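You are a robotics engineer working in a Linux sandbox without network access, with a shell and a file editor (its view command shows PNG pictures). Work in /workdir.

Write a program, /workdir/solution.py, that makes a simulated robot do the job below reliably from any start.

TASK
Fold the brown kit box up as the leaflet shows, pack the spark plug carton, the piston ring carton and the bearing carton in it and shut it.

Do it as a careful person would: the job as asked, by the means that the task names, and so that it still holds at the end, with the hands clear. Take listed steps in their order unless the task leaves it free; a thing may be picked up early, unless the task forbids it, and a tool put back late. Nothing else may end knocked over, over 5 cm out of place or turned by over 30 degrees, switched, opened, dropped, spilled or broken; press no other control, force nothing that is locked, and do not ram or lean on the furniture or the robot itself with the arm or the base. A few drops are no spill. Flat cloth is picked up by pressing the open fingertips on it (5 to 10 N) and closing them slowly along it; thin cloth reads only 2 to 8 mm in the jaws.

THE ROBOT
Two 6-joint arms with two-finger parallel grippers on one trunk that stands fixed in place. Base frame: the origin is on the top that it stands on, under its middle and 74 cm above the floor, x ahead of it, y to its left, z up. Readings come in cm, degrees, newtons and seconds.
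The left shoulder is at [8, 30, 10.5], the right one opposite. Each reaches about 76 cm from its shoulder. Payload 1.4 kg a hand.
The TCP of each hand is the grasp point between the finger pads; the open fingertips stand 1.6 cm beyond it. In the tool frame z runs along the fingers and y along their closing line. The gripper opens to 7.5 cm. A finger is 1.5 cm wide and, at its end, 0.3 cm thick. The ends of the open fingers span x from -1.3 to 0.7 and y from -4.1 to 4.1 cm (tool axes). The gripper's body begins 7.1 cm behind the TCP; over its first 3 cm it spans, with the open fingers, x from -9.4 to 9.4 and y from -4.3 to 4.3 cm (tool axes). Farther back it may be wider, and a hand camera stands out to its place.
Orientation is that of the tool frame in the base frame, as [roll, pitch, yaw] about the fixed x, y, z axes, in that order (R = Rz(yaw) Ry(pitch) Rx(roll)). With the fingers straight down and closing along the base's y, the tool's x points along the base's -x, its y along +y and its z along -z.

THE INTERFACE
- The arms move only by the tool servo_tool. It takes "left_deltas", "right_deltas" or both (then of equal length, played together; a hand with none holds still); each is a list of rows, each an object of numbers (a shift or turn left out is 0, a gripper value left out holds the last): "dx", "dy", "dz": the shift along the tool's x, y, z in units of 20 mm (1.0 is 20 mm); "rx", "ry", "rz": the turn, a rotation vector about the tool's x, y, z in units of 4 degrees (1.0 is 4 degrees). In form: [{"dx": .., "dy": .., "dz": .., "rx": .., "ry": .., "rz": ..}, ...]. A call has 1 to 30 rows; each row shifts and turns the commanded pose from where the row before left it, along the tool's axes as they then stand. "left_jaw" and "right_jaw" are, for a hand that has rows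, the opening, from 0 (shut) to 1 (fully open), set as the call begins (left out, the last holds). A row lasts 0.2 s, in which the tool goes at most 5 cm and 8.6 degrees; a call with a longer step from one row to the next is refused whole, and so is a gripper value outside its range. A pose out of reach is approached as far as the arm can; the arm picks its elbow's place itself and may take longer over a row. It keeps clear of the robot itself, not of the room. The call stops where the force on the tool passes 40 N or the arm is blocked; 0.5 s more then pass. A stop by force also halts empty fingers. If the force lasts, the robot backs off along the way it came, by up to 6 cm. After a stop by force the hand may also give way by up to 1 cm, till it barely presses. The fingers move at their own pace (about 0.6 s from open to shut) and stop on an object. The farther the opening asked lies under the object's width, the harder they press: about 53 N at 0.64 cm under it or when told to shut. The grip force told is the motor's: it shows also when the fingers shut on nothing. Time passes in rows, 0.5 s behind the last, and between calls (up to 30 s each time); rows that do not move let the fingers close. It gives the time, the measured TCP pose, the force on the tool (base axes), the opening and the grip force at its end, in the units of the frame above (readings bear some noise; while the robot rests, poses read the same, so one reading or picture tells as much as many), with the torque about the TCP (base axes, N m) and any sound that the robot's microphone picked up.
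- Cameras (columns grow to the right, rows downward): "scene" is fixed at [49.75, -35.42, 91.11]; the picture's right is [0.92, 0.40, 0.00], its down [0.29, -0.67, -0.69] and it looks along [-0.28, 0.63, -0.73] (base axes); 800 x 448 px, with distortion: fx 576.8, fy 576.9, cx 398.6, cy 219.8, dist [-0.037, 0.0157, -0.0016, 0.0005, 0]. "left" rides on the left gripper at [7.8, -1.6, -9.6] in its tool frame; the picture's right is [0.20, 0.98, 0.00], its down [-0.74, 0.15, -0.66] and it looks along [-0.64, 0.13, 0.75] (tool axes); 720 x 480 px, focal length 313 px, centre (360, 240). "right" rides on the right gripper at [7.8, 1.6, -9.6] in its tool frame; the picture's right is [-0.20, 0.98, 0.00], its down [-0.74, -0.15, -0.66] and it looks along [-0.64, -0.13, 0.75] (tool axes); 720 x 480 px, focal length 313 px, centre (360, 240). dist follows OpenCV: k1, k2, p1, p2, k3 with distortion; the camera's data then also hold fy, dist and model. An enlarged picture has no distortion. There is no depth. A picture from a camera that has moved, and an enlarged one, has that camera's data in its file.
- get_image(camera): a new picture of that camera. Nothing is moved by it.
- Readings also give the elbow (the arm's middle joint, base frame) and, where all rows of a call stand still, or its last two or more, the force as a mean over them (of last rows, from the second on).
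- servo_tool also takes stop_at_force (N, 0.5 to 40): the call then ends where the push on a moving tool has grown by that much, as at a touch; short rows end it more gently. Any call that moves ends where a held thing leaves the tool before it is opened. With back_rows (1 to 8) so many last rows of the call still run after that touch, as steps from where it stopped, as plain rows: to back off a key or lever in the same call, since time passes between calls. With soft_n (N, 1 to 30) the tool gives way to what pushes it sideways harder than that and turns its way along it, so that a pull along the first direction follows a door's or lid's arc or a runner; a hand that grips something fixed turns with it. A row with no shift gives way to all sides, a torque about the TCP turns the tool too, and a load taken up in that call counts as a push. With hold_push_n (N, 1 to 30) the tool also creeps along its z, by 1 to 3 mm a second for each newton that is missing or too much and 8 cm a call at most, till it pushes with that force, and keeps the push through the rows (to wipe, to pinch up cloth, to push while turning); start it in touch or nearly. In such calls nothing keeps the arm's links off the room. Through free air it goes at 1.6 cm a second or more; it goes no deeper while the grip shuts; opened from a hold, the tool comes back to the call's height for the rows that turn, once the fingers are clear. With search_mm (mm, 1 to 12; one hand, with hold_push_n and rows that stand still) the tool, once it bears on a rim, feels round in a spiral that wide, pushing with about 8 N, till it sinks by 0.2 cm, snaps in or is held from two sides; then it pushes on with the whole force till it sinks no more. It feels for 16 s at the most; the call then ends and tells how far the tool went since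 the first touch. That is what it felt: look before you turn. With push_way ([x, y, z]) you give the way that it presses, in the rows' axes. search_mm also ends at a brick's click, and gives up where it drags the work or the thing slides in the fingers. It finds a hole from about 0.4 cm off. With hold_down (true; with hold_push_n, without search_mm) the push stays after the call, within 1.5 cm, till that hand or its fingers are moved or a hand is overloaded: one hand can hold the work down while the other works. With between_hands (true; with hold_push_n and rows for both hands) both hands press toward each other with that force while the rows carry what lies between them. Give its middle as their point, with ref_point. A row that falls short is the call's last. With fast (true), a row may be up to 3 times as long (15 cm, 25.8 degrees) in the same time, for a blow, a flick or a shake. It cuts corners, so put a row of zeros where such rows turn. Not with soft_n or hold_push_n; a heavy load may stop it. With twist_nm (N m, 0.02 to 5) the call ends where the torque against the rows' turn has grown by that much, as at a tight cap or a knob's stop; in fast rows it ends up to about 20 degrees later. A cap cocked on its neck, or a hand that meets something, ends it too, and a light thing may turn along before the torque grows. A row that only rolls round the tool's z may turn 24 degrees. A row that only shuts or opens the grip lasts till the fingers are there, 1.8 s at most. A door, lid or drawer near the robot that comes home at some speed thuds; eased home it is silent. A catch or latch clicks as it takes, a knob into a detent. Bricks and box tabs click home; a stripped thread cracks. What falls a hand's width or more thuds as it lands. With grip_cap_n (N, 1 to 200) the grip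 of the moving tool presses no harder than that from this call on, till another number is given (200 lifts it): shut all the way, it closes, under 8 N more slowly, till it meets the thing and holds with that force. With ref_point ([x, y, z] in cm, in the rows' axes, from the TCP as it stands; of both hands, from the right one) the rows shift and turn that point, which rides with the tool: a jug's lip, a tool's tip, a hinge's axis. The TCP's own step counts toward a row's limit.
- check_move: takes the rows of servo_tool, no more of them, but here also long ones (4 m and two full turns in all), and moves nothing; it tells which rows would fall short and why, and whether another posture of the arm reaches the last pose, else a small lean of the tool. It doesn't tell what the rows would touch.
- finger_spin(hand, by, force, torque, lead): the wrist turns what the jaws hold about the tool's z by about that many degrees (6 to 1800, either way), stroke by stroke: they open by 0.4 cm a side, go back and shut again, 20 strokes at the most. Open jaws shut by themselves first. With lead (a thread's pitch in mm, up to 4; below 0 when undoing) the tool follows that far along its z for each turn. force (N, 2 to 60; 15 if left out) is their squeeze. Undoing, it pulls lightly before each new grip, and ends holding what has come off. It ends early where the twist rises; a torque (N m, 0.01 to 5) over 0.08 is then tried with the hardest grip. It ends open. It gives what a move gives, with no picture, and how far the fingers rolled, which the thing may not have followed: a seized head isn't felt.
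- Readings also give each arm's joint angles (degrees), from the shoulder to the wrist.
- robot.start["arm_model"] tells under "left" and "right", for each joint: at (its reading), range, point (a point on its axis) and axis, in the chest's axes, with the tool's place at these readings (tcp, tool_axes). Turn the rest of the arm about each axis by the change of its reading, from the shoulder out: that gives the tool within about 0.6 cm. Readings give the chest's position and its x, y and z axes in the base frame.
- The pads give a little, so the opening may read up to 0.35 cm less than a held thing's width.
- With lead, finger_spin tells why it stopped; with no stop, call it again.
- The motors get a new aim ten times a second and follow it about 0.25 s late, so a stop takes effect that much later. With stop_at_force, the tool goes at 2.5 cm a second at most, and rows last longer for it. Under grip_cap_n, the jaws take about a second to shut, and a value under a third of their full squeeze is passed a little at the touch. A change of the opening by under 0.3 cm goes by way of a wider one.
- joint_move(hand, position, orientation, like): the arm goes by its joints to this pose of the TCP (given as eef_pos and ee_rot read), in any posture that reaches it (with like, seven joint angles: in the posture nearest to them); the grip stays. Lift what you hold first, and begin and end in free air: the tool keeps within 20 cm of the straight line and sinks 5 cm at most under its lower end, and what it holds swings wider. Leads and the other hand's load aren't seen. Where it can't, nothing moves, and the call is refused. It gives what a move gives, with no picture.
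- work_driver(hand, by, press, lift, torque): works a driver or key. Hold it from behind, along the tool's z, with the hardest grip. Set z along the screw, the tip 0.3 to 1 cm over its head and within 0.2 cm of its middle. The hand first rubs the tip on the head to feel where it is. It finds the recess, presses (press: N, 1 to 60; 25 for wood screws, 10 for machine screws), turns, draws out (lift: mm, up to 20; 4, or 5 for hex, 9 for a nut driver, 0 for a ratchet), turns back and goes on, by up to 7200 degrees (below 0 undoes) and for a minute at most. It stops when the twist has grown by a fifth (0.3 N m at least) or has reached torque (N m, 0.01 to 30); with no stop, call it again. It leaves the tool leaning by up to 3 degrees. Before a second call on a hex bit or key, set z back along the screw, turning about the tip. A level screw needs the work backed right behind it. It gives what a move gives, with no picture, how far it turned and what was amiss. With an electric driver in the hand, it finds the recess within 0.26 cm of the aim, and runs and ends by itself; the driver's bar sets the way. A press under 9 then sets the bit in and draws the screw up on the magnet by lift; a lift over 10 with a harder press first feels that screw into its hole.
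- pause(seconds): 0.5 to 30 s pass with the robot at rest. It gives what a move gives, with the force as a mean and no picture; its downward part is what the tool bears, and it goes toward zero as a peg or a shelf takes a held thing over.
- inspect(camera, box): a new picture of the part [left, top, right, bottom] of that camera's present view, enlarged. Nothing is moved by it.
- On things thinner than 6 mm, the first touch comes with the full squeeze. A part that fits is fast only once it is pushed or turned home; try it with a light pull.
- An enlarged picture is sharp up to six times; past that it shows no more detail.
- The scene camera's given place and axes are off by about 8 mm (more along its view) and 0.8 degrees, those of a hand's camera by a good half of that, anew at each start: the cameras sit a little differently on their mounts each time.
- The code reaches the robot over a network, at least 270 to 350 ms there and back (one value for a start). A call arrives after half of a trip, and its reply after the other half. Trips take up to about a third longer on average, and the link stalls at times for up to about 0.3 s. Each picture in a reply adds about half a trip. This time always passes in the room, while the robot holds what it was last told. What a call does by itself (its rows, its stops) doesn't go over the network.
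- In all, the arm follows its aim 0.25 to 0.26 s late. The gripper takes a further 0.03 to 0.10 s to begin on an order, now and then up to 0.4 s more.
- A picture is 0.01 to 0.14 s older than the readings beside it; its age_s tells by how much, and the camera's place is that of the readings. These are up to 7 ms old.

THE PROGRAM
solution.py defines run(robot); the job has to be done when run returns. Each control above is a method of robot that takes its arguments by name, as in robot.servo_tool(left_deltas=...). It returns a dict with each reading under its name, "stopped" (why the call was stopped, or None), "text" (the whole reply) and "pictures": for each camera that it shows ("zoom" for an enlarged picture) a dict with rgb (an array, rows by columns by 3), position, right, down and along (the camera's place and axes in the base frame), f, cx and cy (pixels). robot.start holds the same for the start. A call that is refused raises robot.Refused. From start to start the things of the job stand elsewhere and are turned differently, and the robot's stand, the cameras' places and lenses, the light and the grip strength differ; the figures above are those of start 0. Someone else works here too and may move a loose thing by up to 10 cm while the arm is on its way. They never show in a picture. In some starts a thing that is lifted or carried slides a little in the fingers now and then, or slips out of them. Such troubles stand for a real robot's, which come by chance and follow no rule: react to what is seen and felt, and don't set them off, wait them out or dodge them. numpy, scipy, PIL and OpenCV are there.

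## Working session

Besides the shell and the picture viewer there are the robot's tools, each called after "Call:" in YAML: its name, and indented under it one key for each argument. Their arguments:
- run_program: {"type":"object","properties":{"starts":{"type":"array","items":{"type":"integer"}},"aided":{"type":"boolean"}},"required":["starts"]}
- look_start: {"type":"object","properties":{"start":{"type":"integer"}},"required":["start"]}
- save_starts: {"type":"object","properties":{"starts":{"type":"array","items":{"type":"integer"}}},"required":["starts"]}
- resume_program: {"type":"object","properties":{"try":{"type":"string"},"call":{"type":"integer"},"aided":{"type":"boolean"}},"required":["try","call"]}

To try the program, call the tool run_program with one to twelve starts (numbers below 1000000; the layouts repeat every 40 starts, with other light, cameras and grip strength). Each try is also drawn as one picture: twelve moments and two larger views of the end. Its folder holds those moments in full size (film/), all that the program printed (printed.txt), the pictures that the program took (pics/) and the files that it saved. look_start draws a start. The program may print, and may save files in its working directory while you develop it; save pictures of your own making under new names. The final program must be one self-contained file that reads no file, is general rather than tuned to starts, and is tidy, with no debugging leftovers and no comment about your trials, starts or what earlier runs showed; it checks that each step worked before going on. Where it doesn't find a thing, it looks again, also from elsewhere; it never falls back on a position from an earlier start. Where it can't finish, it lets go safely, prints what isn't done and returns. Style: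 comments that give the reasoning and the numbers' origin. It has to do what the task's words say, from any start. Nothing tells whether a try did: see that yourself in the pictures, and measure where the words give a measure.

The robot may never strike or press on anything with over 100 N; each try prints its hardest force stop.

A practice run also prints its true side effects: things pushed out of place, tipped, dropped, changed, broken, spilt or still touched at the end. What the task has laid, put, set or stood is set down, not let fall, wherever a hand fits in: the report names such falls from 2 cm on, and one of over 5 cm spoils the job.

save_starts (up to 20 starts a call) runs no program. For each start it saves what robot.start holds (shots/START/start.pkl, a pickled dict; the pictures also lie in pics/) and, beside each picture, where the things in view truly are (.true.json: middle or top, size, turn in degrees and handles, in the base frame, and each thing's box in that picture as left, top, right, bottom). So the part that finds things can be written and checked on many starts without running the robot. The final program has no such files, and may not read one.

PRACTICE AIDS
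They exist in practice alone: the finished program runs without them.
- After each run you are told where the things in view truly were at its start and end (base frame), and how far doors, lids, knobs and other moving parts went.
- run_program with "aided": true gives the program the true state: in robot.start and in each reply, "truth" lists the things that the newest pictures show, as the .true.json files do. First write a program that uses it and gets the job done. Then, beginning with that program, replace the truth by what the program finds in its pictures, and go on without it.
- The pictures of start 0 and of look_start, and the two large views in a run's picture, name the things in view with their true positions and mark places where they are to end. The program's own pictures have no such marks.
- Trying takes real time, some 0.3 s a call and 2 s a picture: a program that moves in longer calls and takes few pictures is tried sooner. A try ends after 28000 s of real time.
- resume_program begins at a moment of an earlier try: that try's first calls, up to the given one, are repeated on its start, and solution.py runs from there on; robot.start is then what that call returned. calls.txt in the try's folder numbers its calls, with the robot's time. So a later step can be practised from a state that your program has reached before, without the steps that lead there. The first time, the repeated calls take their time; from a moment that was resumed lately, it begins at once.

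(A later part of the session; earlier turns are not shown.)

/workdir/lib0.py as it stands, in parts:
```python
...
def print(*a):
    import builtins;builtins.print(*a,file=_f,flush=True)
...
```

```bash
cd /workdir; cat kin.py lib0.py; cat plan.py selfc.py
```

```text
import numpy as np
def ik(T,side):
    """side +1 left, -1 right. returns q (deg, left-arm convention) and slack in reach"""
    R=T[:3,:3];W=T[:3,3]-16.6*R[:,2]-4.4*R[:,0]-np.array([6,30*side,10.5])
    az=np.arctan2(W[1],W[0]);e=np.array([np.cos(az),np.sin(az),0]);n=np.array([-e[1],e[0],0])
    z=R[:,2];pitch=np.arctan2(z@e,-z[2]);lat=np.arcsin(np.clip(z@n,-1,1))
    d=np.sin(pitch)*e-np.cos(pitch)*np.array([0,0,1.]);a5=np.cross(d,n)
    roll=np.arctan2(np.cross(-a5,R[:,0])@z,-a5@R[:,0])
    r=np.hypot(W[0],W[1])-2-7.4*np.sin(pitch);h=W[2]+7.4*np.cos(pitch);D=np.hypot(r,h)
    l1,l2=26.4,25.23
    bend=np.arccos(np.clip((D*D-l1*l1-l2*l2)/(2*l1*l2),-1,1))
    q2=np.arctan2(r,h)-np.arctan2(l2*np.sin(bend),l1+l2*np.cos(bend))
    q2,bend,pitch,az,lat,roll=np.degrees([q2,bend,pitch,az,lat,roll])
    q3=bend+13.76
    return np.array([-az*side,q2,q3,180-pitch-q2-q3,90+side*lat,-side*roll]),l1+l2-D
def fk(q,side):
    q=np.radians(q);az=-q[0]*side;Z=np.array([0,0,1.]);e=np.array([np.cos(az),np.sin(az),0]);n=np.array([-e[1],e[0],0])
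    dirn=lambda a:np.sin(a)*e+np.cos(a)*Z
    d=dirn(q[1]+q[2]+q[3]);W=np.array([6,30*side,10.5])+2*e+26.4*dirn(q[1])+25.23*dirn(q[1]+q[2]-np.radians(13.76))+7.4*d
    lat=side*(q[4]-np.pi/2);roll=-side*q[5];z=np.cos(lat)*d+np.sin(lat)*n;x0=-np.cross(d,n);x=np.cos(roll)*x0+np.sin(roll)*np.cross(z,x0)
    T=np.eye(4);T[:3,:3]=np.c_[x,np.cross(z,x),z];T[:3,3]=W+16.6*z+4.4*x;return T
import numpy as np, pickle, cv2
from scipy.spatial.transform import Rotation as Rot
from PIL import Image
np.set_printoptions(precision=2,suppress=True,linewidth=200)
A=lambda *a:np.array(a,float)
def rot(axis,deg):
    axis=np.asarray(axis,float); return Rot.from_rotvec(axis/np.linalg.norm(axis)*np.radians(deg)).as_matrix()
X,Y,Z=np.eye(3)
DOWN=np.diag([-1.,1,-1])
def pose(R,p):
    T=np.eye(4);T[:3,:3]=R;T[:3,3]=p;return T
def ang(Ra,Rb): return np.degrees(np.linalg.norm(Rot.from_matrix(Ra.T@Rb).as_rotvec()))
def between(Ta,Tb,s):
    return pose(Ta[:3,:3]@Rot.from_rotvec(s*Rot.from_matrix(Ta[:3,:3].T@Tb[:3,:3]).as_rotvec()).as_matrix(),Ta[:3,3]*(1-s)+Tb[:3,3]*s)
_f=open("out.txt","w") if __name__!="lib0" else None
def print(*a):
    import builtins;builtins.print(*a,file=_f,flush=True)
H=('left','right')
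SD={'left':1,'right':-1}
DQ={'left':A(-2.7,1,.4,.3,-4.2,-4),'right':A(-.9,.1,.2,.6,-.2,-3)}
def cal(T,h,sg=1): return fk(ik(T,SD[h])[0]+sg*DQ[h],SD[h])
class Bot:
    def __init__(s,robot):
        s.r=robot; s.log=[]; s.last=robot.start; s.truth={}; s.n=0
        s.cmd={h:s.read(h) for h in H}; s.note(robot.start,'start')
    def read(s,h): return cal(pose(Rot.from_euler('xyz',s.last[h+'_ee_rot'],degrees=True).as_matrix(),s.last[h+'_eef_pos']),h)
    def note(s,r,tag):
        if 'left_eef_pos' in r: s.last=r
        s.now={t['name'].replace('brown kit box ',''):t for t in r.get('truth',[])}
        s.truth.update(s.now)
        s.log.append(dict(tag=tag,n=s.n,cmd={h:s.cmd[h].copy() for h in H},read={k:v for k,v in s.last.items() if k not in('pictures','truth','text')},truth=s.now,pics=r['pictures'],text=r['text'])); s.n+=1
    def save(s): pickle.dump(s.log,open('log.pkl','wb'))
    def jm(s,h,T,**k):
        r=s.r.joint_move(hand=h,position=T[:3,3].tolist(),orientation=Rot.from_matrix(T[:3,:3]).as_euler('xyz',degrees=True).tolist(),**k)
        s.cmd[h]=T.copy(); s.note(r,'jm')
    def pic(s,c):
        r=s.r.get_image(camera=c); s.note(r,'pic'); return r['pictures'][c]
    def zoom(s,P,rad,name=None):
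        c=s.r.start['pictures'].get('scene') or getattr(s,'sc',None)
        if c is None: c=s.sc=s.pic('scene')
        d=np.asarray(P)-c['position']; z=d@c['along']
        u=d@c['right']/z*c['f']+c['cx']; v=d@c['down']/z*c['f']+c['cy']; k=rad/z*c['f']
        r=s.r.inspect(camera='scene',box=[int(max(0,u-k)),int(max(0,v-k)),int(min(800,u+k)),int(min(448,v+k))]); s.note(r,'zoom')
        if name: Image.fromarray(r['pictures']['zoom']['rgb']).save(name+'.png')
        return r['pictures']['zoom']
    def go(s,step=3.,turn=8.,still=0,tag='',**k):
        ways={h:k.pop(h) for h in H if h in k}
        ways={h:[w] if np.ndim(w)==2 else list(w) for h,w in ways.items()}
        for h in H:
            if h+'_jaw' in k and h not in ways: ways[h]=[s.cmd[h]]
        m=max(map(len,ways.values()))
        ways={h:[s.cmd[h]]+w+[w[-1]]*(m-len(w)) for h,w in ways.items()}
        path={h:[] for h in ways}
        for i in range(m):
            n=max(1,*[int(np.ceil(max(np.linalg.norm(w[i+1][:3,3]-w[i][:3,3])/step,ang(w[i][:3,:3],w[i+1][:3,:3])/turn))) for w in ways.values()])
            for h,w in ways.items(): path[h]+=[between(w[i],w[i+1],(j+1)/n) for j in range(n)]
        for h in path: path[h]+=[path[h][-1]]*still
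        N=len(next(iter(path.values())))
        for a in range(0,N,30):
            args=dict(k)
            for h in path:
                rows=[];T=s.cmd[h]
                for U in path[h][a:a+30]:
                    D=np.linalg.inv(cal(T,h,-1))@cal(U,h,-1);T=U
                    rows.append(dict(zip(('dx','dy','dz','rx','ry','rz'),map(float,np.r_[D[:3,3]/2,np.degrees(Rot.from_matrix(D[:3,:3]).as_rotvec())/4]))))
                args[h+'_deltas']=rows;s.cmd[h]=T
            r=s.r.servo_tool(**args); s.note(r,tag)
            extra=[l for l in r['text'].split('\n') if not l.startswith(('clock','left_','right_','chest','left joints','right joints','stops so'))]
            if extra: print('  !',s.n-1,extra)
            if r['stopped'] or 'out of reach' in r['text']:
                print('  STOP',r['stopped'])
                if 'out of reach' in r['text']: raise RuntimeError('short')
                for h in path: s.cmd[h]=pose(s.cmd[h][:3,:3] if ang(s.cmd[h][:3,:3],s.read(h)[:3,:3])<4 else s.read(h)[:3,:3],s.read(h)[:3,3])
                break
        if tag: s.say(tag,list(path))
        return r
    def say(s,tag,hs=H):
        Bi=np.linalg.inv(getattr(s,'B',np.eye(4)));f=lambda T:(Bi@T@[0,0,1.6,1])[:3].round(2).tolist()
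        b=s.now.get('brown kit box',{})
        print(s.n-1,tag,*[f"{h[0]} c{f(s.cmd[h])} r{f(s.read(h))} F{(Bi[:3,:3]@s.force(h)).round(1).tolist()} o{s.last[h+'_opening']} g{s.last[h+'_grasp_force']} M{(Bi[:3,:3]@s.last[h+'_ft_torque']).round(2).tolist()}".replace(', ',',') for h in hs],'|',b.get('centre'),b.get('yaw'),b.get('tilt'),{k:t['now'] for k,t in s.now.items() if abs(t.get('now',0))>.5})
    def force(s,h): return np.array(s.last.get(h+'_mean force',s.last[h+'_contact_force']))
    def box(s):
        b=s.truth['brown kit box']; return pose(rot(Z,b['yaw']),[*b['centre'][:2],0])
def tip(R,p): return pose(R,np.asarray(p,float)-1.6*R[:,2])
def run(robot):
    b=Bot(robot)
    try: exp(b)
    except RuntimeError: pass
    finally: b.save()
def touch(b,h,T,n=3.):
    """lower from T till the force grows; returns command pose at zero force"""
    b.go(**{h:T},still=3); f0=b.force(h)[2]; g0=b.read(h)[2,3]-b.cmd[h][2,3]
    for i in range(12):
        T=T.copy();T[2,3]-=.5;b.go(**{h:T},still=3)
        if b.force(h)[2]>f0+n: break
    T=T.copy();T[2,3]=b.read(h)[2,3];return T
def sh(T,d):
    T=T.copy();T[:3,3]+=d;return T
KP=A(80,80,80,10,10,10)
def ff(T,h,F,p=None):
    """command that holds pose T while the hand pushes with F (N) at point p (tool coords)"""
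    s=SD[h];q=ik(T,s)[0];p=np.r_[(0,0,1.6) if p is None else p,1]
    J=np.array([((fk(q+.01*d,s)-fk(q,s))@p)[:3]/100/np.radians(.01) for d in np.eye(6)])
    return fk(q+np.degrees(J@F/KP),s)
import numpy as np
from selfc import frames,pts
from kin import ik,fk
S=[(0,0,0,-7,6),(1,1,0,-1,5.5)]+[(2,0,0,z,4) for z in(0,5,10,15,20)]+[(2,0,y,26.4,4) for y in(-1.5,1.5)]+[(3,-3,0,2,4)]+[(3,-6,0,z,3.2) for z in(6,10,14,18)]+[(3,-6,y,24.5,3.2) for y in(-1.3,1.3)]
S+=[(4,0,0,2,3.2),(4,-4,0,3.5,3),(4,-7,0,7.4,3.2),(4,-4,0,7.4,3.2),(5,0,0,0,3.3),(5,0,0,3,3.2)]
S+=[(6,-4.4,0,-11,3.4)]+[(6,x,y,-8.6,2.3) for x in(-7.5,-4,-.5) for y in(-2.3,2.3)]+[(6,8.5,-2,-11,2.6),(6,4,-1,-12,1.5)]+[(6,-2.5,y,-5.5,2.2) for y in(-4,4)]+[(6,0,0,0,1)]
S+=[(0,-6,-30,z-10.5,4.5 if z<9 else 2.5) for z in range(0,50,4)]
S=np.array(S,float);L=S[:,0].astype(int);P=S[:,1:];pole=(L==0)&(P[:,1]<-20)
own=(L[:,None]>=5)&(L[None]<=2)|(L[:,None]>=2)&pole[None]
I,J=np.nonzero(own)
lo,hi=np.array([-148,-88,2,-88,2,-118]),np.array([173,118,175,88,178,118])
def margins(Ts,side):
    """per pose: joint margin (deg/4), reach slack, own clearance"""
    r=[ik(T,side) for T in Ts];q=np.array([a for a,b in r]);sl=np.array([b for a,b in r])
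    p=pts(frames(q,side),L,P);d=(np.linalg.norm(p[:,I]-p[:,J],axis=2)-P[I,3]-P[J,3]).min(1)
    return np.c_[np.minimum(q-lo,hi-q).min(1)/4,sl,d],q
def apart(Tl,Tr):
    a=pts(frames([ik(T,1)[0] for T in Tl],1),L,P)[:,L>1];b=pts(frames([ik(T,-1)[0] for T in Tr],-1),L,P)[:,L>1];r=P[L>1,3]
    return (np.linalg.norm(a[:,:,None]-b[:,None],axis=3)-r[:,None]-r).reshape(max(len(a),len(b)),-1).min(1)
import numpy as np
def frames(q,side):
    """q (N,6) deg -> (N,7,3,4) link frames; mirrored for the right arm"""
    q=np.radians(np.atleast_2d(q));N=len(q);az=-q[:,0];Z=np.tile([0,0,1.],(N,1));o=np.zeros(N)
    e=np.c_[np.cos(az),np.sin(az),o];n=np.c_[-e[:,1],e[:,0],o]
    dr=lambda a:np.sin(a)[:,None]*e+np.cos(a)[:,None]*Z
    B=np.tile([6,30,10.5],(N,1));S=B+2*e;a2=q[:,1];a3=a2+q[:,2];a4=a3+q[:,3]
    E=S+26.4*dr(a2);J=E+25.23*dr(a3-np.radians(13.76));d=dr(a4);W=J+7.4*d
    lat=(q[:,4]-np.pi/2)[:,None];roll=-q[:,5][:,None];z=np.cos(lat)*d+np.sin(lat)*n;x0=-np.cross(d,n);x=np.cos(roll)*x0+np.sin(roll)*np.cross(z,x0)
    f=lambda x,z,p:np.stack([x,np.cross(z,x),z,p],2)
    F=np.stack([f(np.tile([1.,0,0],(N,1)),Z,B),f(e,Z,B),f(dr(a2+np.pi/2),dr(a2),S),f(dr(a3+np.pi/2),dr(a3),E),f(x0,d,J),f(x0,z,W),f(x,z,W+16.6*z+4.4*x)],1)
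    F[:,:,1]*=side
    return F
def pts(F,L,P): return np.einsum('nkij,kj->nki',F[:,L],np.c_[P[:,:3],np.ones(len(P))])
```

```bash
cd /workdir; cat sim.py; cat e2.py; cat pr
```

```text
"""local replica: python3 sim.py START [solution.py]"""
import mujoco,numpy as np,json,glob,sys,os,runpy,cv2,pickle,collections
from scipy.spatial.transform import Rotation as Rot
from kin import ik,fk
import plan
S=lambda *a:' '.join('%.6f'%(v/100) for v in np.ravel(a))
SD={'left':1,'right':-1}
def model(box,tray,mu=.5,mf=1.):
    meshes=[];H={}
    def prism(name,P,o):
        P=np.array(P,float)-o
        if len(P)==2: return f'<geom name="{name}" class="card" type="box" pos="{S(*P.mean(0),0)}" size="{S(*abs(P[1]-P[0])/2,.15)}"/>'
        meshes.append(f'<mesh name="{name}" vertex="{S([[*p,z] for p in P for z in(-.15,.15)])}"/>');return f'<geom name="{name}" class="card" type="mesh" mesh="{name}"/>'
    def panel(name,o,po,axis,P,length,kids=''):
        H[name]=length
        return f'<body name="{name}" pos="{S(o[0]-po[0],o[1]-po[1],0)}"><joint name="{name}" axis="{axis}" stiffness="{.021*length}" damping="{.0004*length}" armature="{3e-6*length}" frictionloss="{.0003*length}" range="-90 178"/>{prism(name,P,o)}{kids}</body>'
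    b=prism('base',[(-9.15,-6.9),(9.15,6.9)],(0,0));wings=''
    for n,s in(('left',-1),('right',1)):
        o=(9.15*s,0)
        ears=''.join(panel(f'{n} {m} ear',(9.15*s,6.57*t),o,f'{t} 0 0',np.array([(9.4,6.57),(9.4,12.55),(13.25,12.55),(14.3,10.55),(14.3,6.57)])*(s,t),4.9) for m,t in(('front',-1),('back',1)))
        b+=panel(n+' side',o,(0,0),f'0 {-s} 0',[(9.15*s,-6.57),(14.46*s,6.57)],13.1,ears)
        wings+=panel(n+' lid wing',(8.68*s,18),(0,12.22),f'0 {-s} 0',np.array([(8.7,12.9),(10.3,13.7),(11.7,15.2),(13.2,17.8),(13.2,22.55),(8.7,24.3)])*(s,1),11.4)
    b+=panel('front wall',(0,-6.9),(0,0),'-1 0 0',[(-9.25,-6.9),(9.25,-12.21)],18.4,panel('wall top',(0,-12.21),(0,-6.9),'-1 0 0',[(-8.85,-12.21),(8.85,-12.88)],17.7,panel('inner wall',(0,-12.88),(0,-12.21),'-1 0 0',[(-8.82,-12.88),(8.82,-12.88),(8.55,-17.95),(-8.55,-17.95)],17.7)))
    b+=panel('back wall',(0,6.9),(0,0),'1 0 0',[(-9.15,6.9),(9.15,12.22)],18.3,panel('lid',(0,12.22),(0,6.9),'1 0 0',[(-8.68,12.22),(8.68,25.02)],17.6,wings+panel('lid flap',(0,25.02),(0,12.22),'1 0 0',[(-8.2,25.02),(8.2,25.02),(7.05,29.5),(-7.05,29.5)],16.4)))
    w=f'<body name="base" pos="{S(box[0],box[1],.15)}" euler="0 0 {box[2]}"><freejoint name="base"/>{b}</body>'
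    rim=''.join(f'<geom type="box" pos="{S(x,y,.5)}" size="{S(a,c,.5)}" mass=".02" rgba=".2 .2 .2 1"/>' for x,y,a,c in((6.35,0,.15,12.5),(-6.35,0,.15,12.5),(0,12.35,6.5,.15),(0,-12.35,6.5,.15)))
    w+=f'<body name="spares tray" pos="{S(tray[0],tray[1],0)}" euler="0 0 {tray[2]}"><freejoint/><geom type="box" pos="0 0 .002" size=".065 .125 .002" mass=".1" rgba=".2 .2 .2 1"/>{rim}</body>'
    a=np.radians(tray[2])
    for n,y,sz,c in(('spark plug',8.2,(8.6,2.2,2.2),'1 1 0'),('piston ring',.4,(5.6,5.6,1.7),'0 0 1'),('bearing',-8,(4.4,3.4,2),'0 1 0')):
        w+=f'<body name="{n} carton" pos="{S(tray[0]-y*np.sin(a),tray[1]+y*np.cos(a),.4+sz[2]/2)}" euler="0 0 {tray[2]}"><freejoint/><geom type="box" size="{S(np.array(sz)/2)}" mass=".06" rgba="{c} 1"/></body>'
    eq=act=''
    for k in(1,-1): meshes.append(f'<mesh name="f{k}" vertex="{S([(x,k*y,1.6-z) for x,t,z in((.6,.3,0),(-.6,.3,0),(.7,1.7,5.6),(-5.6,1,5.6),(-2,2,5.6),(.7,2.2,8.7),(-6.5,2.2,8.7)) for y in(0,t)])}"/>')
    for h,s in SD.items():
        def link(i,pos,ax,m,com,fr,kids):
            sp=''.join(f'<geom class="arm" size="{S(p[3])}" pos="{S(p[:3]*(1,s,1)+((4.4,0,16.6) if i==6 else 0))}"/>' for p in plan.P[plan.L==i] if not(i==6 and p[2]>-6))
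            return f'<body name="{h}{i}" pos="{S(pos)}" gravcomp="1"><joint name="{h}{i}" axis="{ax}" armature="{.032 if i<4 else .002}" frictionloss="{fr}" damping="{5 if i<4 else 1.5}" solimpfriction=".99 .999 .001"/><inertial pos="{S(com)}" mass="{m}" diaginertia=".001 .001 .001"/>{sp}{kids}</body>'
        f=''.join(f'<body name="{h} finger{k}" pos=".044 0 .166" gravcomp="1"><joint name="{h}f{k}" type="slide" axis="0 {k} 0" range="0 .0375" armature="1" damping="30" solreflimit=".005 1"/><geom class="arm" type="mesh" mesh="f{k}" mass=".07" priority="2" friction="{mf} .003" condim="4" rgba=".3 .3 .35 1"/></body>' for k in(1,-1))
        e=np.radians(13.76)
        w+=link(1,(6,30*s,10.5),'0 0 1',.3,(0,0,0),.45,link(2,(2,0,0),'0 1 0',1.4,(0,0,13),.7,link(3,(0,0,26.4),'0 1 0',1,(-5,0,12),.8,link(4,(-25.23*np.sin(e),0,25.23*np.cos(e)),'0 1 0',.45,(-4,0,6),.1,link(5,(0,0,7.4),'-1 0 0',.4,(0,0,1),.06,link(6,(0,0,0),'0 0 1',.6,(0,0,7),.05,f))))))
        eq+=f'<joint joint1="{h}f1" joint2="{h}f-1" solref=".004 1" solimp=".99 .999 .001"/>'
        act+=''.join(f'<position joint="{h}{i}" kp="{80 if i<4 else 10}"/>' for i in range(1,7))+f'<position joint="{h}f1" kp="30000" kv="300" forcerange="-80 80"/>'
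    eq+=''.join(f'<joint name="{n}" joint1="{n}" polycoef="1.5708 0 0 0 0" active="false" solref=".005 1" solimp=".99 .999 .001"/>' for n in('front wall','wall top','inner wall'))
    xml=f'''<mujoco><option timestep=".002" cone="elliptic" impratio="10" integrator="implicitfast" noslip_iterations="2"><flag multiccd="enable"/></option><default><geom friction=".4" solref=".005 1" solimp=".98 .999 .001" contype="1" conaffinity="3"/><default class="card"><geom density="200" friction="{mu}" rgba=".8 .6 .35 1"/></default><default class="arm"><geom contype="2" conaffinity="0" rgba=".7 .7 .8 1"/></default></default>
<asset>{''.join(meshes)}</asset><worldbody><geom type="plane" size="1 1 1" priority="1" rgba=".5 .55 .5 1"/><geom class="arm" type="cylinder" size=".022 .3" pos="0 0 .31"/>{w}</worldbody><equality>{eq}</equality><actuator>{act}</actuator></mujoco>'''
    return mujoco.MjModel.from_xml_string(xml),list(H)
def layout(n):
    T={}
    for f in glob.glob(f'/workdir/shots/{n%40}/pics/*.true.json'):
        for t in json.load(open(f))['things']: T[t['name']]=t
    g=lambda k:(*T[k]['centre'][:2],T[k]['yaw']) if k in T else (25,45,0)
    return g('brown kit box'),g('spares tray')
class Sim:
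    class Refused(Exception):pass
    def __init__(s,box,tray,err=0,seed=0,**k):
        s.m,s.H=model(box,tray,**k);m=s.m;s.d=d=mujoco.MjData(m);s.hi=np.array([m.joint(n).qposadr[0] for n in s.H]);s.rng=np.random.default_rng(seed)
        s.qi={h:[m.joint(f'{h}{i}').qposadr[0] for i in range(1,7)] for h in SD};s.ci={'left':0,'right':7};s.cmd={};s.jaw={h:1 for h in SD}
        s.off={h:s.rng.normal(0,1,3)*err*(1,1,.6) if 0 else s.rng.normal(0,1,3)*err*np.array([1,1,.6]) for h in SD}
        for h in SD:
            s.cmd[h]=fk(np.array([.5,25.3,76.8,78.6,89.6,.6]),SD[h]);d.qpos[s.qi[h]]=d.ctrl[s.ci[h]:s.ci[h]+6]=s.toq(s.cmd[h],h)
            d.joint(h+'f1').qpos=d.joint(h+'f-1').qpos=d.ctrl[s.ci[h]+6]=.0375
        s.frames=[];s.touch=collections.Counter();s.snd='';s.worst=9;s.wait(.1);s.start=s.rep()
    def toq(s,T,h):
        T=T.copy();T[:3,3]+=s.off[h];q=np.radians(ik(T,SD[h])[0]);k=SD[h];return np.array([-q[0]*k,q[1],q[2],q[3],k*(q[4]-np.pi/2),-k*q[5]])
    def read(s,h):
        q=np.degrees(s.d.qpos[s.qi[h]]);k=SD[h];q=np.array([-q[0]*k,q[1],q[2],q[3],90+k*q[4],-k*q[5]]);T=fk(q,k);T[:3,3]-=s.off[h];return T,q
    def wait(s,t,goal={}):
        m,d=s.m,s.d;n=max(1,round(t/.02));c0=d.ctrl.copy()
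        for i in range(n):
            for h in SD:
                c=s.ci[h]
                if h in goal: d.ctrl[c:c+6]=c0[c:c+6]+(goal[h]-c0[c:c+6])*(i+1)/n
                x=d.joint(h+'f1').qpos[0];lim=m.actuator_forcerange[c+6,1]/30000+.0012
                d.ctrl[c+6]=np.clip(d.ctrl[c+6]+np.clip((s.jaw[h]*.0375 if s.jaw[h] else -.003)-d.ctrl[c+6],-.0012,.0012),x-lim,x+lim)
            mujoco.mj_step(m,d,10)
            a=np.degrees(d.qpos[s.hi]);r=np.degrees(m.qpos_spring[s.hi])
            m.qpos_spring[s.hi]=np.radians(np.clip(r,np.where(a>0,.6*(a-13),a-8),np.where(a>0,np.minimum(a+24,13.7+1.26*a),.6*(a+13))))
            if not d.eq_active[-1]:
                g=lambda n:np.degrees(d.joint(n).qpos[0]);f,t,w=g('front wall'),g('wall top'),g('inner wall')
                if f>83 and f+t+w>262 and t+w>172: d.eq_active[-3:]=1;s.snd='\nsound: click'
            if i%5==4:
                for j,c in enumerate(d.contact):
                    f=np.zeros(6);mujoco.mj_contactForce(m,d,j,f);a,b=sorted(m.body(m.geom_bodyid[g]).name for g in c.geom)
                    if (a[-1].isdigit() and 'finger' not in a or b[-1].isdigit() and 'finger' not in b) and f[0]>.05: s.touch[a,b]=max(s.touch[a,b],round(float(f[0]),1))
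    def contacts(s):
        m,d=s.m,s.d;o=collections.Counter()
        for j,c in enumerate(d.contact):
            f=np.zeros(6);mujoco.mj_contactForce(m,d,j,f);o['/'.join(sorted(m.body(m.geom_bodyid[g]).name for g in c.geom))]+=f[0]
        return {k:round(float(v),1) for k,v in o.items() if v>.3 and 'world' not in k and 'tray' not in k}
    def rep(s,text=''):
        m,d=s.m,s.d;r=dict(stopped=None,clock=d.time,pictures={},truth=[])
        if s.touch: text+='\nARM TOUCH '+str(dict(s.touch));s.touch.clear()
        r['text']='clock'+text+s.snd;s.snd=''
        for h in SD:
            T,q=s.read(h);jp,jr=np.zeros((2,3,m.nv));mujoco.mj_jac(m,d,jp,jr,T[:3,3]/100,m.body(h+'6').id);dof=[m.joint(f'{h}{i}').dofadr[0] for i in range(1,7)];c=s.ci[h]
            F=-np.linalg.solve(np.r_[jp,jr][:,dof].T,d.actuator_force[c:c+6])
            r.update({h+'_eef_pos':T[:3,3].round(2).tolist(),h+'_ee_rot':Rot.from_matrix(T[:3,:3]).as_euler('xyz',degrees=True).round(1).tolist(),h+'_contact_force':F[:3].round(1).tolist(),h+'_ft_torque':F[3:].round(2).tolist(),h+'_opening':round(float(d.joint(h+'f1').qpos[0])*200,2),h+'_grasp_force':round(abs(float(d.actuator_force[c+6]))/2,1),h+'_joint angles':np.insert(q,2,0).tolist()})
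        for n in['base','spares tray','spark plug carton','piston ring carton','bearing carton']:
            R=d.body(n).xmat.reshape(3,3);r['truth'].append(dict(name=n.replace('base','brown kit box'),centre=(d.body(n).xpos*100).round(1).tolist(),yaw=round(float(np.degrees(np.arctan2(R[1,0],R[0,0])))),tilt=round(float(np.degrees(np.arccos(min(1,R[2,2])))))))
        r['truth']+=[dict(name='brown kit box '+n,now=round(float(np.degrees(d.qpos[i])),1)) for n,i in zip(s.H,s.hi)]
        return r
    def servo_tool(s,**k):
        hs=[h for h in SD if h+'_deltas' in k];s.wait(.15);text='';worst=(.5,'')
        for h in hs:
            s.jaw[h]=k.get(h+'_jaw',s.jaw[h])
            if 'grip_cap_n' in k: s.m.actuator_forcerange[s.ci[h]+6]=np.array([-2,2])*min(42,k['grip_cap_n'])
        assert len(k[hs[0]+'_deltas'])<=30
        for i in range(len(k[hs[0]+'_deltas'])):
            for h in hs:
                r=k[h+'_deltas'][i];D=np.eye(4);D[:3,3]=[2*r.get(a,0) for a in('dx','dy','dz')];v=[4*r.get(a,0) for a in('rx','ry','rz')];D[:3,:3]=Rot.from_rotvec(v,degrees=True).as_matrix()
                if np.linalg.norm(v)>8.6 or np.linalg.norm(D[:3,3])>5: raise s.Refused('row too long')
                s.cmd[h]=s.cmd[h]@D;mg,q=plan.margins([s.cmd[h]],SD[h]);ap=plan.apart([s.cmd['left']],[s.cmd['right']])[0]
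                worst=min(worst,(min(mg.min(),ap),f'\nTIGHT {h} row {i} q{q[0].round()} joint,reach,own {mg[0].round(1)} apart {ap:.1f}'))
                if mg[0,:2].min()<0: text='\n'+h+' hand out of reach'
            if text:
                for h in hs: s.cmd[h]=s.read(h)[0]
                break
            s.wait(.2,{h:s.toq(s.cmd[h],h) for h in hs})
        s.wait(.25);r=s.rep(text+worst[1]);s.wait(.15);return r
    def pause(s,seconds): s.wait(min(seconds,2));return s.rep()
    def get_image(s,camera): s.wait(.2);return dict(s.rep(),pictures={camera:None})
    def check_move(s,**k): return dict(text='every row is in reach')
    def snap(s,label='',az=-30,el=20,dist=55,at=(0,0,5),fov=38):
        """view in the box frame: az 0 looks from +x"""
        m,d=s.m,s.d;R=d.body('base').xmat.reshape(3,3);yaw=np.arctan2(R[1,0],R[0,0]);a,e=np.radians(az)+yaw,np.radians(el);w,h=320,240
        u=-np.array([np.cos(a)*np.cos(e),np.sin(a)*np.cos(e),np.sin(e)]);p=d.body('base').xpos+Rot.from_euler('z',yaw).apply(at)/100-u*dist/100
        rt=np.cross(u,[0,0,1]);rt/=np.linalg.norm(rt);dn=np.cross(u,rt);f=w/2/np.tan(np.radians(fov/2));xx,yy=np.meshgrid(np.arange(w)-w/2,np.arange(h)-h/2)
        V=(u+xx[...,None]*rt/f+yy[...,None]*dn/f).reshape(-1,3);g=np.zeros(w*h,'i4');D=np.zeros(w*h);N=np.zeros(w*h*3)
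        for i in range(m.ngeom): n=m.body(m.geom_bodyid[i]).name;m.geom_group[i]=3 if n[-1] in'12345' and 'finger' not in n or m.geom_type[i]==5 else 0
        mujoco.mj_multiRay(m,d,p,V.ravel(),np.array([1,1,1,0,0,0],'u1'),1,-1,g,D,N,w*h,10)
        im=(m.geom_rgba[g,2::-1]*(.55+.45*N.reshape(-1,3)@(-u*.4+rt*.45+[0,0,.7]))[:,None]*255).clip(0,255).reshape(h,w,3).astype('u1');g=g.reshape(h,w)
        im[1:][g[1:]!=g[:-1]]=0;im[:,1:][g[:,1:]!=g[:,:-1]]=0;im=np.ascontiguousarray(im);cv2.putText(im,label,(3,14),0,.45,(0,255,255),1);s.frames.append(im)
    def film(s):
        F=s.frames
        if F: F=F+[F[0]*0]*(-len(F)%4);cv2.imwrite('/workdir/v/a.png',np.vstack([np.hstack(F[i:i+4]) for i in range(0,len(F),4)]))
    def fold(s,rest,lock=False):
        for n,a in rest.items():
            for k,i in zip(s.H,s.hi):
                if k.endswith(n): s.d.qpos[i],s.m.qpos_spring[i]=np.radians(np.broadcast_to(a,2))
        s.d.eq_active[-3:]=lock;s.wait(.5);s.start=s.rep()
def exp(b):
    b.pic('scene');b.pic('right')
    B=b.B=b.box(); R=B[:3,:3]
    W=lambda *p:(b.B@[*p,1])[:3]
    h='right'
    def g(t,r=2.3,off=0):
        Q=rot(Y,t)
        return b.B@tip(Q@rot(Z,-90)@DOWN,A(9.15,0,.15)+Q@A(off,0,r))
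    b.go(right=[g(-20,8),g(20,7,1)],right_jaw=.6,grip_cap_n=200)
    b.go(right=g(20,1.6,2),step=1,still=2,tag='at');b.pic(h)
    b.go(right=g(15,2,.5),right_jaw=0,grip_cap_n=25,step=.4,still=3,tag='grip');b.pic(h)
    for top in(-40,-58,-68):
        b.go(right=[g(t,2) for t in np.linspace(0,top,8)],turn=6,still=2,tag='bend');b.pic(h)
        a=b.truth.get('right side',{'now':140})['now'];t=90-.75*(a-26)
        b.go(right=[g(t,2) for t in np.linspace(top,t,8)],turn=6,still=2,tag='back')
        b.go(right_jaw=.5,still=3,tag='open')
        b.go(right_jaw=0,still=4)
    for top in(20,35,50):
        b.go(right=[g(t,2) for t in np.linspace(0,top,5)],turn=6,still=2,tag='rev')
        b.go(right=[g(t,2) for t in np.linspace(top,top-25,4)],turn=6)
        b.go(right_jaw=.5,still=3,tag='open')
        b.go(right_jaw=0,still=4)
#!/bin/bash
cat $(ls -d /workdir/runs/* | tail -${1:-1} | head -1)/out.txt
```

```bash
cd /workdir; ls v pics runs start0/pics; ls runs/025*; cat shots/15/pics/000_scene.true.json | head -c 5000; cat e1.py e3.py
```

```text
pics:

runs:
003_start4
004_start17
005_start4
006_start17
007_start17
008_start13
009_start15
010_start15
011_start15
012_start15
013_start15
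014_start15
015_start15
016_start15
017_start15
018_start15
019_start15
020_start15
021_start15
022_start15
023_start15
024_start15
025_start15

start0/pics:
000_left.json
000_left.png
000_right.json
000_right.png
000_scene.json
000_scene.png

v:
a.png
b.png
m0.png
m16.png
m24.png
m32.png
m8.png
calls.txt
film
film.png
log.pkl
out.txt
pics
printed.txt
solution.py
{"time_s": 0.0, "things": [{"name": "brown kit box", "centre": [27.0, -10.2, 0.2], "size": [18.3, 13.8, 0.3], "yaw": 138.0, "tilt": 0, "foot_top_z": [0.0, 0.3], "box": [296, 190, 380, 273]}, {"name": "spark plug carton", "centre": [29.8, 34.4, 1.5], "size": [8.6, 2.2, 2.2], "yaw": 13.0, "tilt": 0, "foot_top_z": [0.4, 2.6], "box": [495, 241, 510, 274]}, {"name": "brown kit box inside", "top": [26.8, -10.3, 0.3], "size": [15.6, 10.1], "yaw": 138.0}, {"name": "piston ring carton", "centre": [31.6, 26.9, 1.3], "size": [5.6, 5.6, 1.7], "yaw": 13.0, "tilt": 0, "foot_top_z": [0.4, 2.1], "box": [462, 250, 486, 274]}, {"name": "bearing carton", "centre": [33.6, 18.7, 1.4], "size": [4.4, 3.4, 2.0], "yaw": 13.0, "tilt": 0, "foot_top_z": [0.4, 2.4], "box": [435, 257, 451, 275]}, {"name": "spares tray", "centre": [31.7, 26.5, 0.5], "size": [13.0, 25.0, 1.0], "yaw": 13.0, "tilt": 0, "foot_top_z": [0.0, 1.0], "box": [423, 232, 515, 292]}, {"name": "brown kit box left back ear", "centre": [29.3, -25.2, 0.2], "handles": [[27.0, -26.2, 0.2]], "moves": "turns", "axis": [-0.74, 0.67, 0.0], "pivot": [31.3, -23.1, 0.2], "now": 0.0, "shut_open": [90.0, 0.0], "box": [272, 221, 296, 248]}, {"name": "brown kit box left side", "centre": [35.7, -18.2, 0.2], "moves": "turns", "axis": [-0.67, -0.74, 0.0], "pivot": [33.7, -16.4, 0.2], "now": -0.0, "shut_open": [90.0, 0.0], "box": [282, 236, 329, 285]}, {"name": "brown kit box left lid wing",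 "centre": [22.1, -31.4, 0.2], "handles": [[22.6, -33.5, 0.2]], "moves": "turns", "axis": [-0.67, -0.74, 0.0], "pivot": [20.9, -29.9, 0.2], "now": 0.0, "shut_open": [90.0, 0.0], "box": [249, 187, 284, 220]}, {"name": "brown kit box left front ear", "centre": [42.1, -11.1, 0.2], "handles": [[42.8, -8.7, 0.2]], "moves": "turns", "axis": [0.74, -0.67, 0.0], "pivot": [40.2, -13.3, 0.2], "now": -0.0, "shut_open": [90.0, 0.0], "box": [315, 273, 342, 299]}, {"name": "brown kit box back wall", "centre": [20.5, -17.3, 0.2], "moves": "turns", "axis": [-0.74, 0.67, 0.0], "pivot": [22.3, -15.3, 0.2], "now": -0.0, "shut_open": [90.0, 0.0], "box": [284, 177, 346, 235]}, {"name": "brown kit box lid", "centre": [14.4, -24.0, 0.2], "moves": "turns", "axis": [-0.74, 0.67, 0.0], "pivot": [18.8, -19.3, 0.2], "now": 0.0, "shut_open": [90.0, 0.0], "box": [255, 144, 333, 219]}, {"name": "brown kit box front wall", "centre": [33.4, -3.1, 0.2], "moves": "turns", "axis": [0.74, -0.67, 0.0], "pivot": [31.6, -5.1, 0.2], "now": -0.0, "shut_open": [90.0, 0.0], "box": [330, 227, 394, 288]}, {"name": "brown kit box inner wall", "centre": [37.4, 1.3, 0.2], "handles": [[38.6, 2.6, 0.2]], "moves": "turns", "axis": [0.74, -0.67, 0.0], "pivot": [35.6, -0.7, 0.2], "now": 0.0, "shut_open": [90.0, 0.0], "box": [345, 245, 406, 302]}, {"name": "brown kit box right front ear", "centre": [24.6, 4.7, 0.2], "handles": [[26.4, 6.1, 0.2]], "moves": "turns", "axis": [0.74, -0.67, 0.0], "pivot": [22.6, 2.6, 0.2], "now": -0.0, "shut_open": [90.0, 0.0], "box": [381, 215, 405, 242]}, {"name": "brown kit box wall top", "centre": [35.4, -0.9, 0.2], "moves": "turns", "axis": [0.74, -0.67, 0.0], "pivot": [35.2, -1.2, 0.2], "now": -0.0, "shut_open": [90.0, 0.0], "box": [344, 243, 394, 289]}]}def exp(b):
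    # finger shape
    c=b.r.start['pictures']['scene']
    P=A(35,-45,25)
    v=(P-c['position']);v/=np.linalg.norm(v)
    z=np.cross(Z,v);z/=np.linalg.norm(z)
    if z[0]<0:z=-z
    for i,x in enumerate([np.cross(v,z),-v,-np.cross(v,z)]):
        R=np.c_[x,np.cross(z,x),z]
        try:
            b.jm('right',pose(R,P))
        except Exception as e:
            print(i,e);continue
        for j in (1,0):
            b.go(right_jaw=j,still=3,tag='jaw')
            b.zoom(P-4*z-2*x,8,f'f{i}{j}')
    b.go(right_jaw=1)
    b.jm('right',pose(DOWN,[35,-30,12]))
import re,time
def run(robot):
    rng=np.random.default_rng(1)
    T0={h:pose(Rot.from_euler('xyz',robot.start[h+'_ee_rot'],degrees=True).as_matrix(),robot.start[h+'_eef_pos']) for h in H}
    q0={h:ik(T0[h],SD[h])[0] for h in H}
    lo,hi=A(-140,-80,8,-85,8,-115),A(165,110,170,85,172,115)
    def rnd(h,p,tm):
        for i in range(60):
            a=rng.uniform(0,360);R=rot([np.cos(a),np.sin(a),0],tm*rng.uniform()**.8)@rot(Z,rng.uniform(0,360))@DOWN
            q,sl=ik(tip(R,p),SD[h])
            if sl>1 and (q>lo).all() and (q<hi).all(): return q
    def check(q1,ss):
        args={}
        for h in q1:
            T=T0[h];rows=[]
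            for s in ss:
                U=fk(q0[h]+s*(q1[h]-q0[h]),SD[h]);D=np.linalg.inv(T)@U;T=U
                rows.append(dict(zip(('dx','dy','dz','rx','ry','rz'),map(float,np.r_[D[:3,3]/2,np.degrees(Rot.from_matrix(D[:3,:3]).as_rotvec())/4]))))
            args[h+'_deltas']=rows
        t=robot.check_move(**args)['text']
        return t
    out=[];t0=time.time()
    for n in range(NN):
        if n%3==0:
            h=H[n%2];q1={h:rnd(h,A(rng.uniform(0,30),SD[h]*rng.uniform(-10,45),rng.uniform(0,15)),70)}
        else:
            c=A(rng.uniform(20,36),rng.uniform(-10,10),rng.uniform(2,8))
            q1={h:rnd(h,c+rng.normal(0,1,3)*A(3,3,2),65) for h in H}
        if any(q is None for q in q1.values()): continue
        ss=np.linspace(.3,1,24)
        t=check(q1,ss);rec=dict(q0=q0,q1=q1,ss=ss,t=t)
        m=re.findall(r'rows? (\d+)',t)
        if m:
            k=min(map(int,m))-1
            ss=np.linspace(ss[k-1] if k else 0.01,ss[k]+.03,20);rec.update(ss2=ss,t2=check(q1,ss))
        out.append(rec)
        if n<8: print(n,t,'//',rec.get('t2'))
    print(time.time()-t0)
    pickle.dump(out,open('probe.pkl','wb'))
NN=2700
```

View /workdir/start0/pics/000_scene.png

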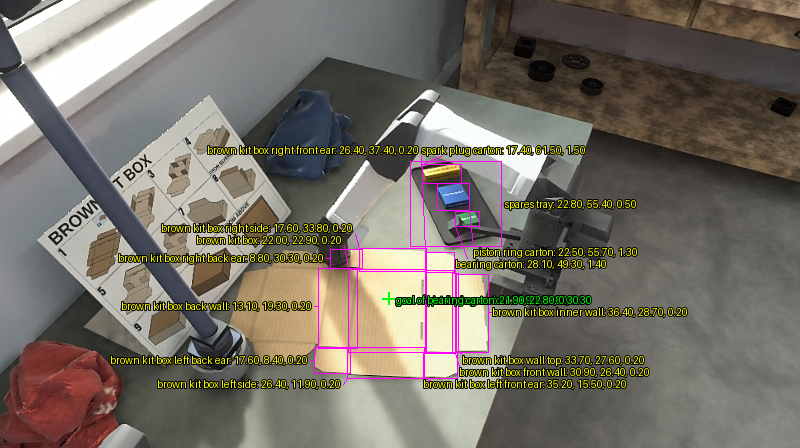

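```bash
cd /workdir; for d in runs/003* runs/004* runs/005* runs/006* runs/007* runs/008*; do echo $d; ls $d $d/pics | tr '\n' ' '; echo; done; cat mont.py dry.py
```

```text
runs/003_start4
runs/003_start4: calls.txt film film.png pics printed.txt solution.py z0.png z1.png z2.png z3.png z4.png z5.png z6.png z7.png z8.png  runs/003_start4/pics: 000_left.json 000_left.png 000_right.json 000_right.png 000_scene.json 000_scene.png 001_zoom.json 001_zoom.png 002_zoom.json 002_zoom.png 003_zoom.json 003_zoom.png 004_zoom.json 004_zoom.png 005_zoom.json 005_zoom.png 006_zoom.json 006_zoom.png 007_zoom.json 007_zoom.png 008_zoom.json 008_zoom.png 010_zoom.json 010_zoom.png 
runs/004_start17
runs/004_start17: calls.txt film film.png pics printed.txt solution.py  runs/004_start17/pics: 000_left.json 000_left.png 000_right.json 000_right.png 000_scene.json 000_scene.png 020_left.json 020_left.png 
runs/005_start4
runs/005_start4: calls.txt f00.png f01.png film film.png log.pkl pics printed.txt solution.py  runs/005_start4/pics: 000_left.json 000_left.png 000_right.json 000_right.png 000_scene.json 000_scene.png 003_zoom.json 003_zoom.png 006_zoom.json 006_zoom.png 
runs/006_start17
runs/006_start17: a0.png a1.png calls.txt film film.png log.pkl pics printed.txt solution.py  runs/006_start17/pics: 000_left.json 000_left.png 000_right.json 000_right.png 000_scene.json 000_scene.png 004_left.json 004_left.png 006_right.json 006_right.png 007_scene.json 007_scene.png 023_right.json 023_right.png 024_zoom.json 024_zoom.png 042_right.json 042_right.png 043_zoom.json 043_zoom.png 
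runs/007_start17
runs/007_start17: calls.txt film film.png log.pkl out.txt pics printed.txt solution.py  runs/007_start17/pics: 000_left.json 000_left.png 000_right.json 000_right.png 000_scene.json 000_scene.png 
runs/008_start13
runs/008_start13: a0.png a1.png calls.txt film film.png log.pkl out.txt pics printed.txt solution.py  runs/008_start13/pics: 000_left.json 000_left.png 000_right.json 000_right.png 000_scene.json 000_scene.png 004_left.json 004_left.png 006_right.json 006_right.png 007_scene.json 007_scene.png 016_right.json 016_right.png 017_zoom.json 017_zoom.png 036_right.json 036_right.png 037_zoom.json 037_zoom.png 
import sys,cv2,numpy as np,glob
# mont.py cols scale files...   (files relative to newest run if not found)
cols=int(sys.argv[1]);sc=float(sys.argv[2]);fs=[]
last=sorted(glob.glob('/workdir/runs/*'))[-1]
for f in sys.argv[3:]: fs+=sorted(glob.glob(f)) or sorted(glob.glob(last+'/'+f))
ims=[cv2.resize(cv2.imread(f),None,fx=sc,fy=sc,interpolation=cv2.INTER_AREA) for f in fs]
h=max(i.shape[0] for i in ims);w=max(i.shape[1] for i in ims)
o=np.zeros((h*((len(ims)+cols-1)//cols),w*cols,3),'u1')
for k,i in enumerate(ims):
    cv2.putText(i,fs[k].split('/')[-1][:-4],(3,14),0,.5,(0,255,255),1)
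    o[k//cols*h:k//cols*h+i.shape[0],k%cols*w:k%cols*w+i.shape[1]]=i
cv2.imwrite('/workdir/v/a.png',o)
import sys,pickle,json,runpy,os,numpy as np
from scipy.spatial.transform import Rotation as Rot
from kin import ik
from plan import margins,apart
class Mock:
    class Refused(Exception):pass
    def __init__(s,n):
        s.start=pickle.load(open(f'/workdir/shots/{n}/start.pkl','rb'));s.start['truth']=json.load(open(f'/workdir/shots/{n}/pics/000_scene.true.json'))['things']
        s.T={};s.n=0
        for h in('left','right'):s.set(h,s.start[h+'_eef_pos'],s.start[h+'_ee_rot'])
    def set(s,h,p,o):
        T=np.eye(4);T[:3,:3]=Rot.from_euler('xyz',o,degrees=True).as_matrix();T[:3,3]=p;s.T[h]=T;s.chk(h)
    def chk(s,h):
        m,q=margins([s.T[h]],1 if h=='left' else -1);d=apart([s.T['left']],[s.T['right']])[0] if len(s.T)>1 else 9
        if min(m.min(),d)<.7: print('call',s.n,h,'BAD',q.round(),m.round(1),round(d,1),s.T[h][:3,3].round(1));return True
    def rep(s):
        s.n+=1;r=dict(s.start);r['pictures']=dict(r['pictures'],zoom=r['pictures']['scene'])
        for h,T in s.T.items(): r[h+'_eef_pos']=T[:3,3].tolist();r[h+'_ee_rot']=Rot.from_matrix(T[:3,:3]).as_euler('xyz',degrees=True).tolist()
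        return r
    def joint_move(s,hand,position,orientation,**k): s.set(hand,position,orientation);return s.rep()
    def servo_tool(s,**k):
        for h in s.T:
            bad=False
            for r in k.get(h+'_deltas',[]):
                D=np.eye(4);D[:3,3]=[2*r.get(a,0) for a in('dx','dy','dz')];D[:3,:3]=Rot.from_rotvec([4*r.get(a,0) for a in('rx','ry','rz')],degrees=True).as_matrix()
                s.T[h]=s.T[h]@D;bad=bad or s.chk(h)
        return s.rep()
    def __getattr__(s,a): return lambda **k:s.rep()
m=Mock(int(sys.argv[1]));os.makedirs('/tmp/dry',exist_ok=True);os.chdir('/tmp/dry')
runpy.run_path('/workdir/solution.py')['run'](m);print('dry ok',m.n)
```

```bash
cd /workdir; python3 mont.py 3 0.5 'runs/003_start4/z*.png'; python3 -c "
import cv2;print(cv2.imread('v/a.png').shape)"
```

```text
(672, 1200, 3)
```

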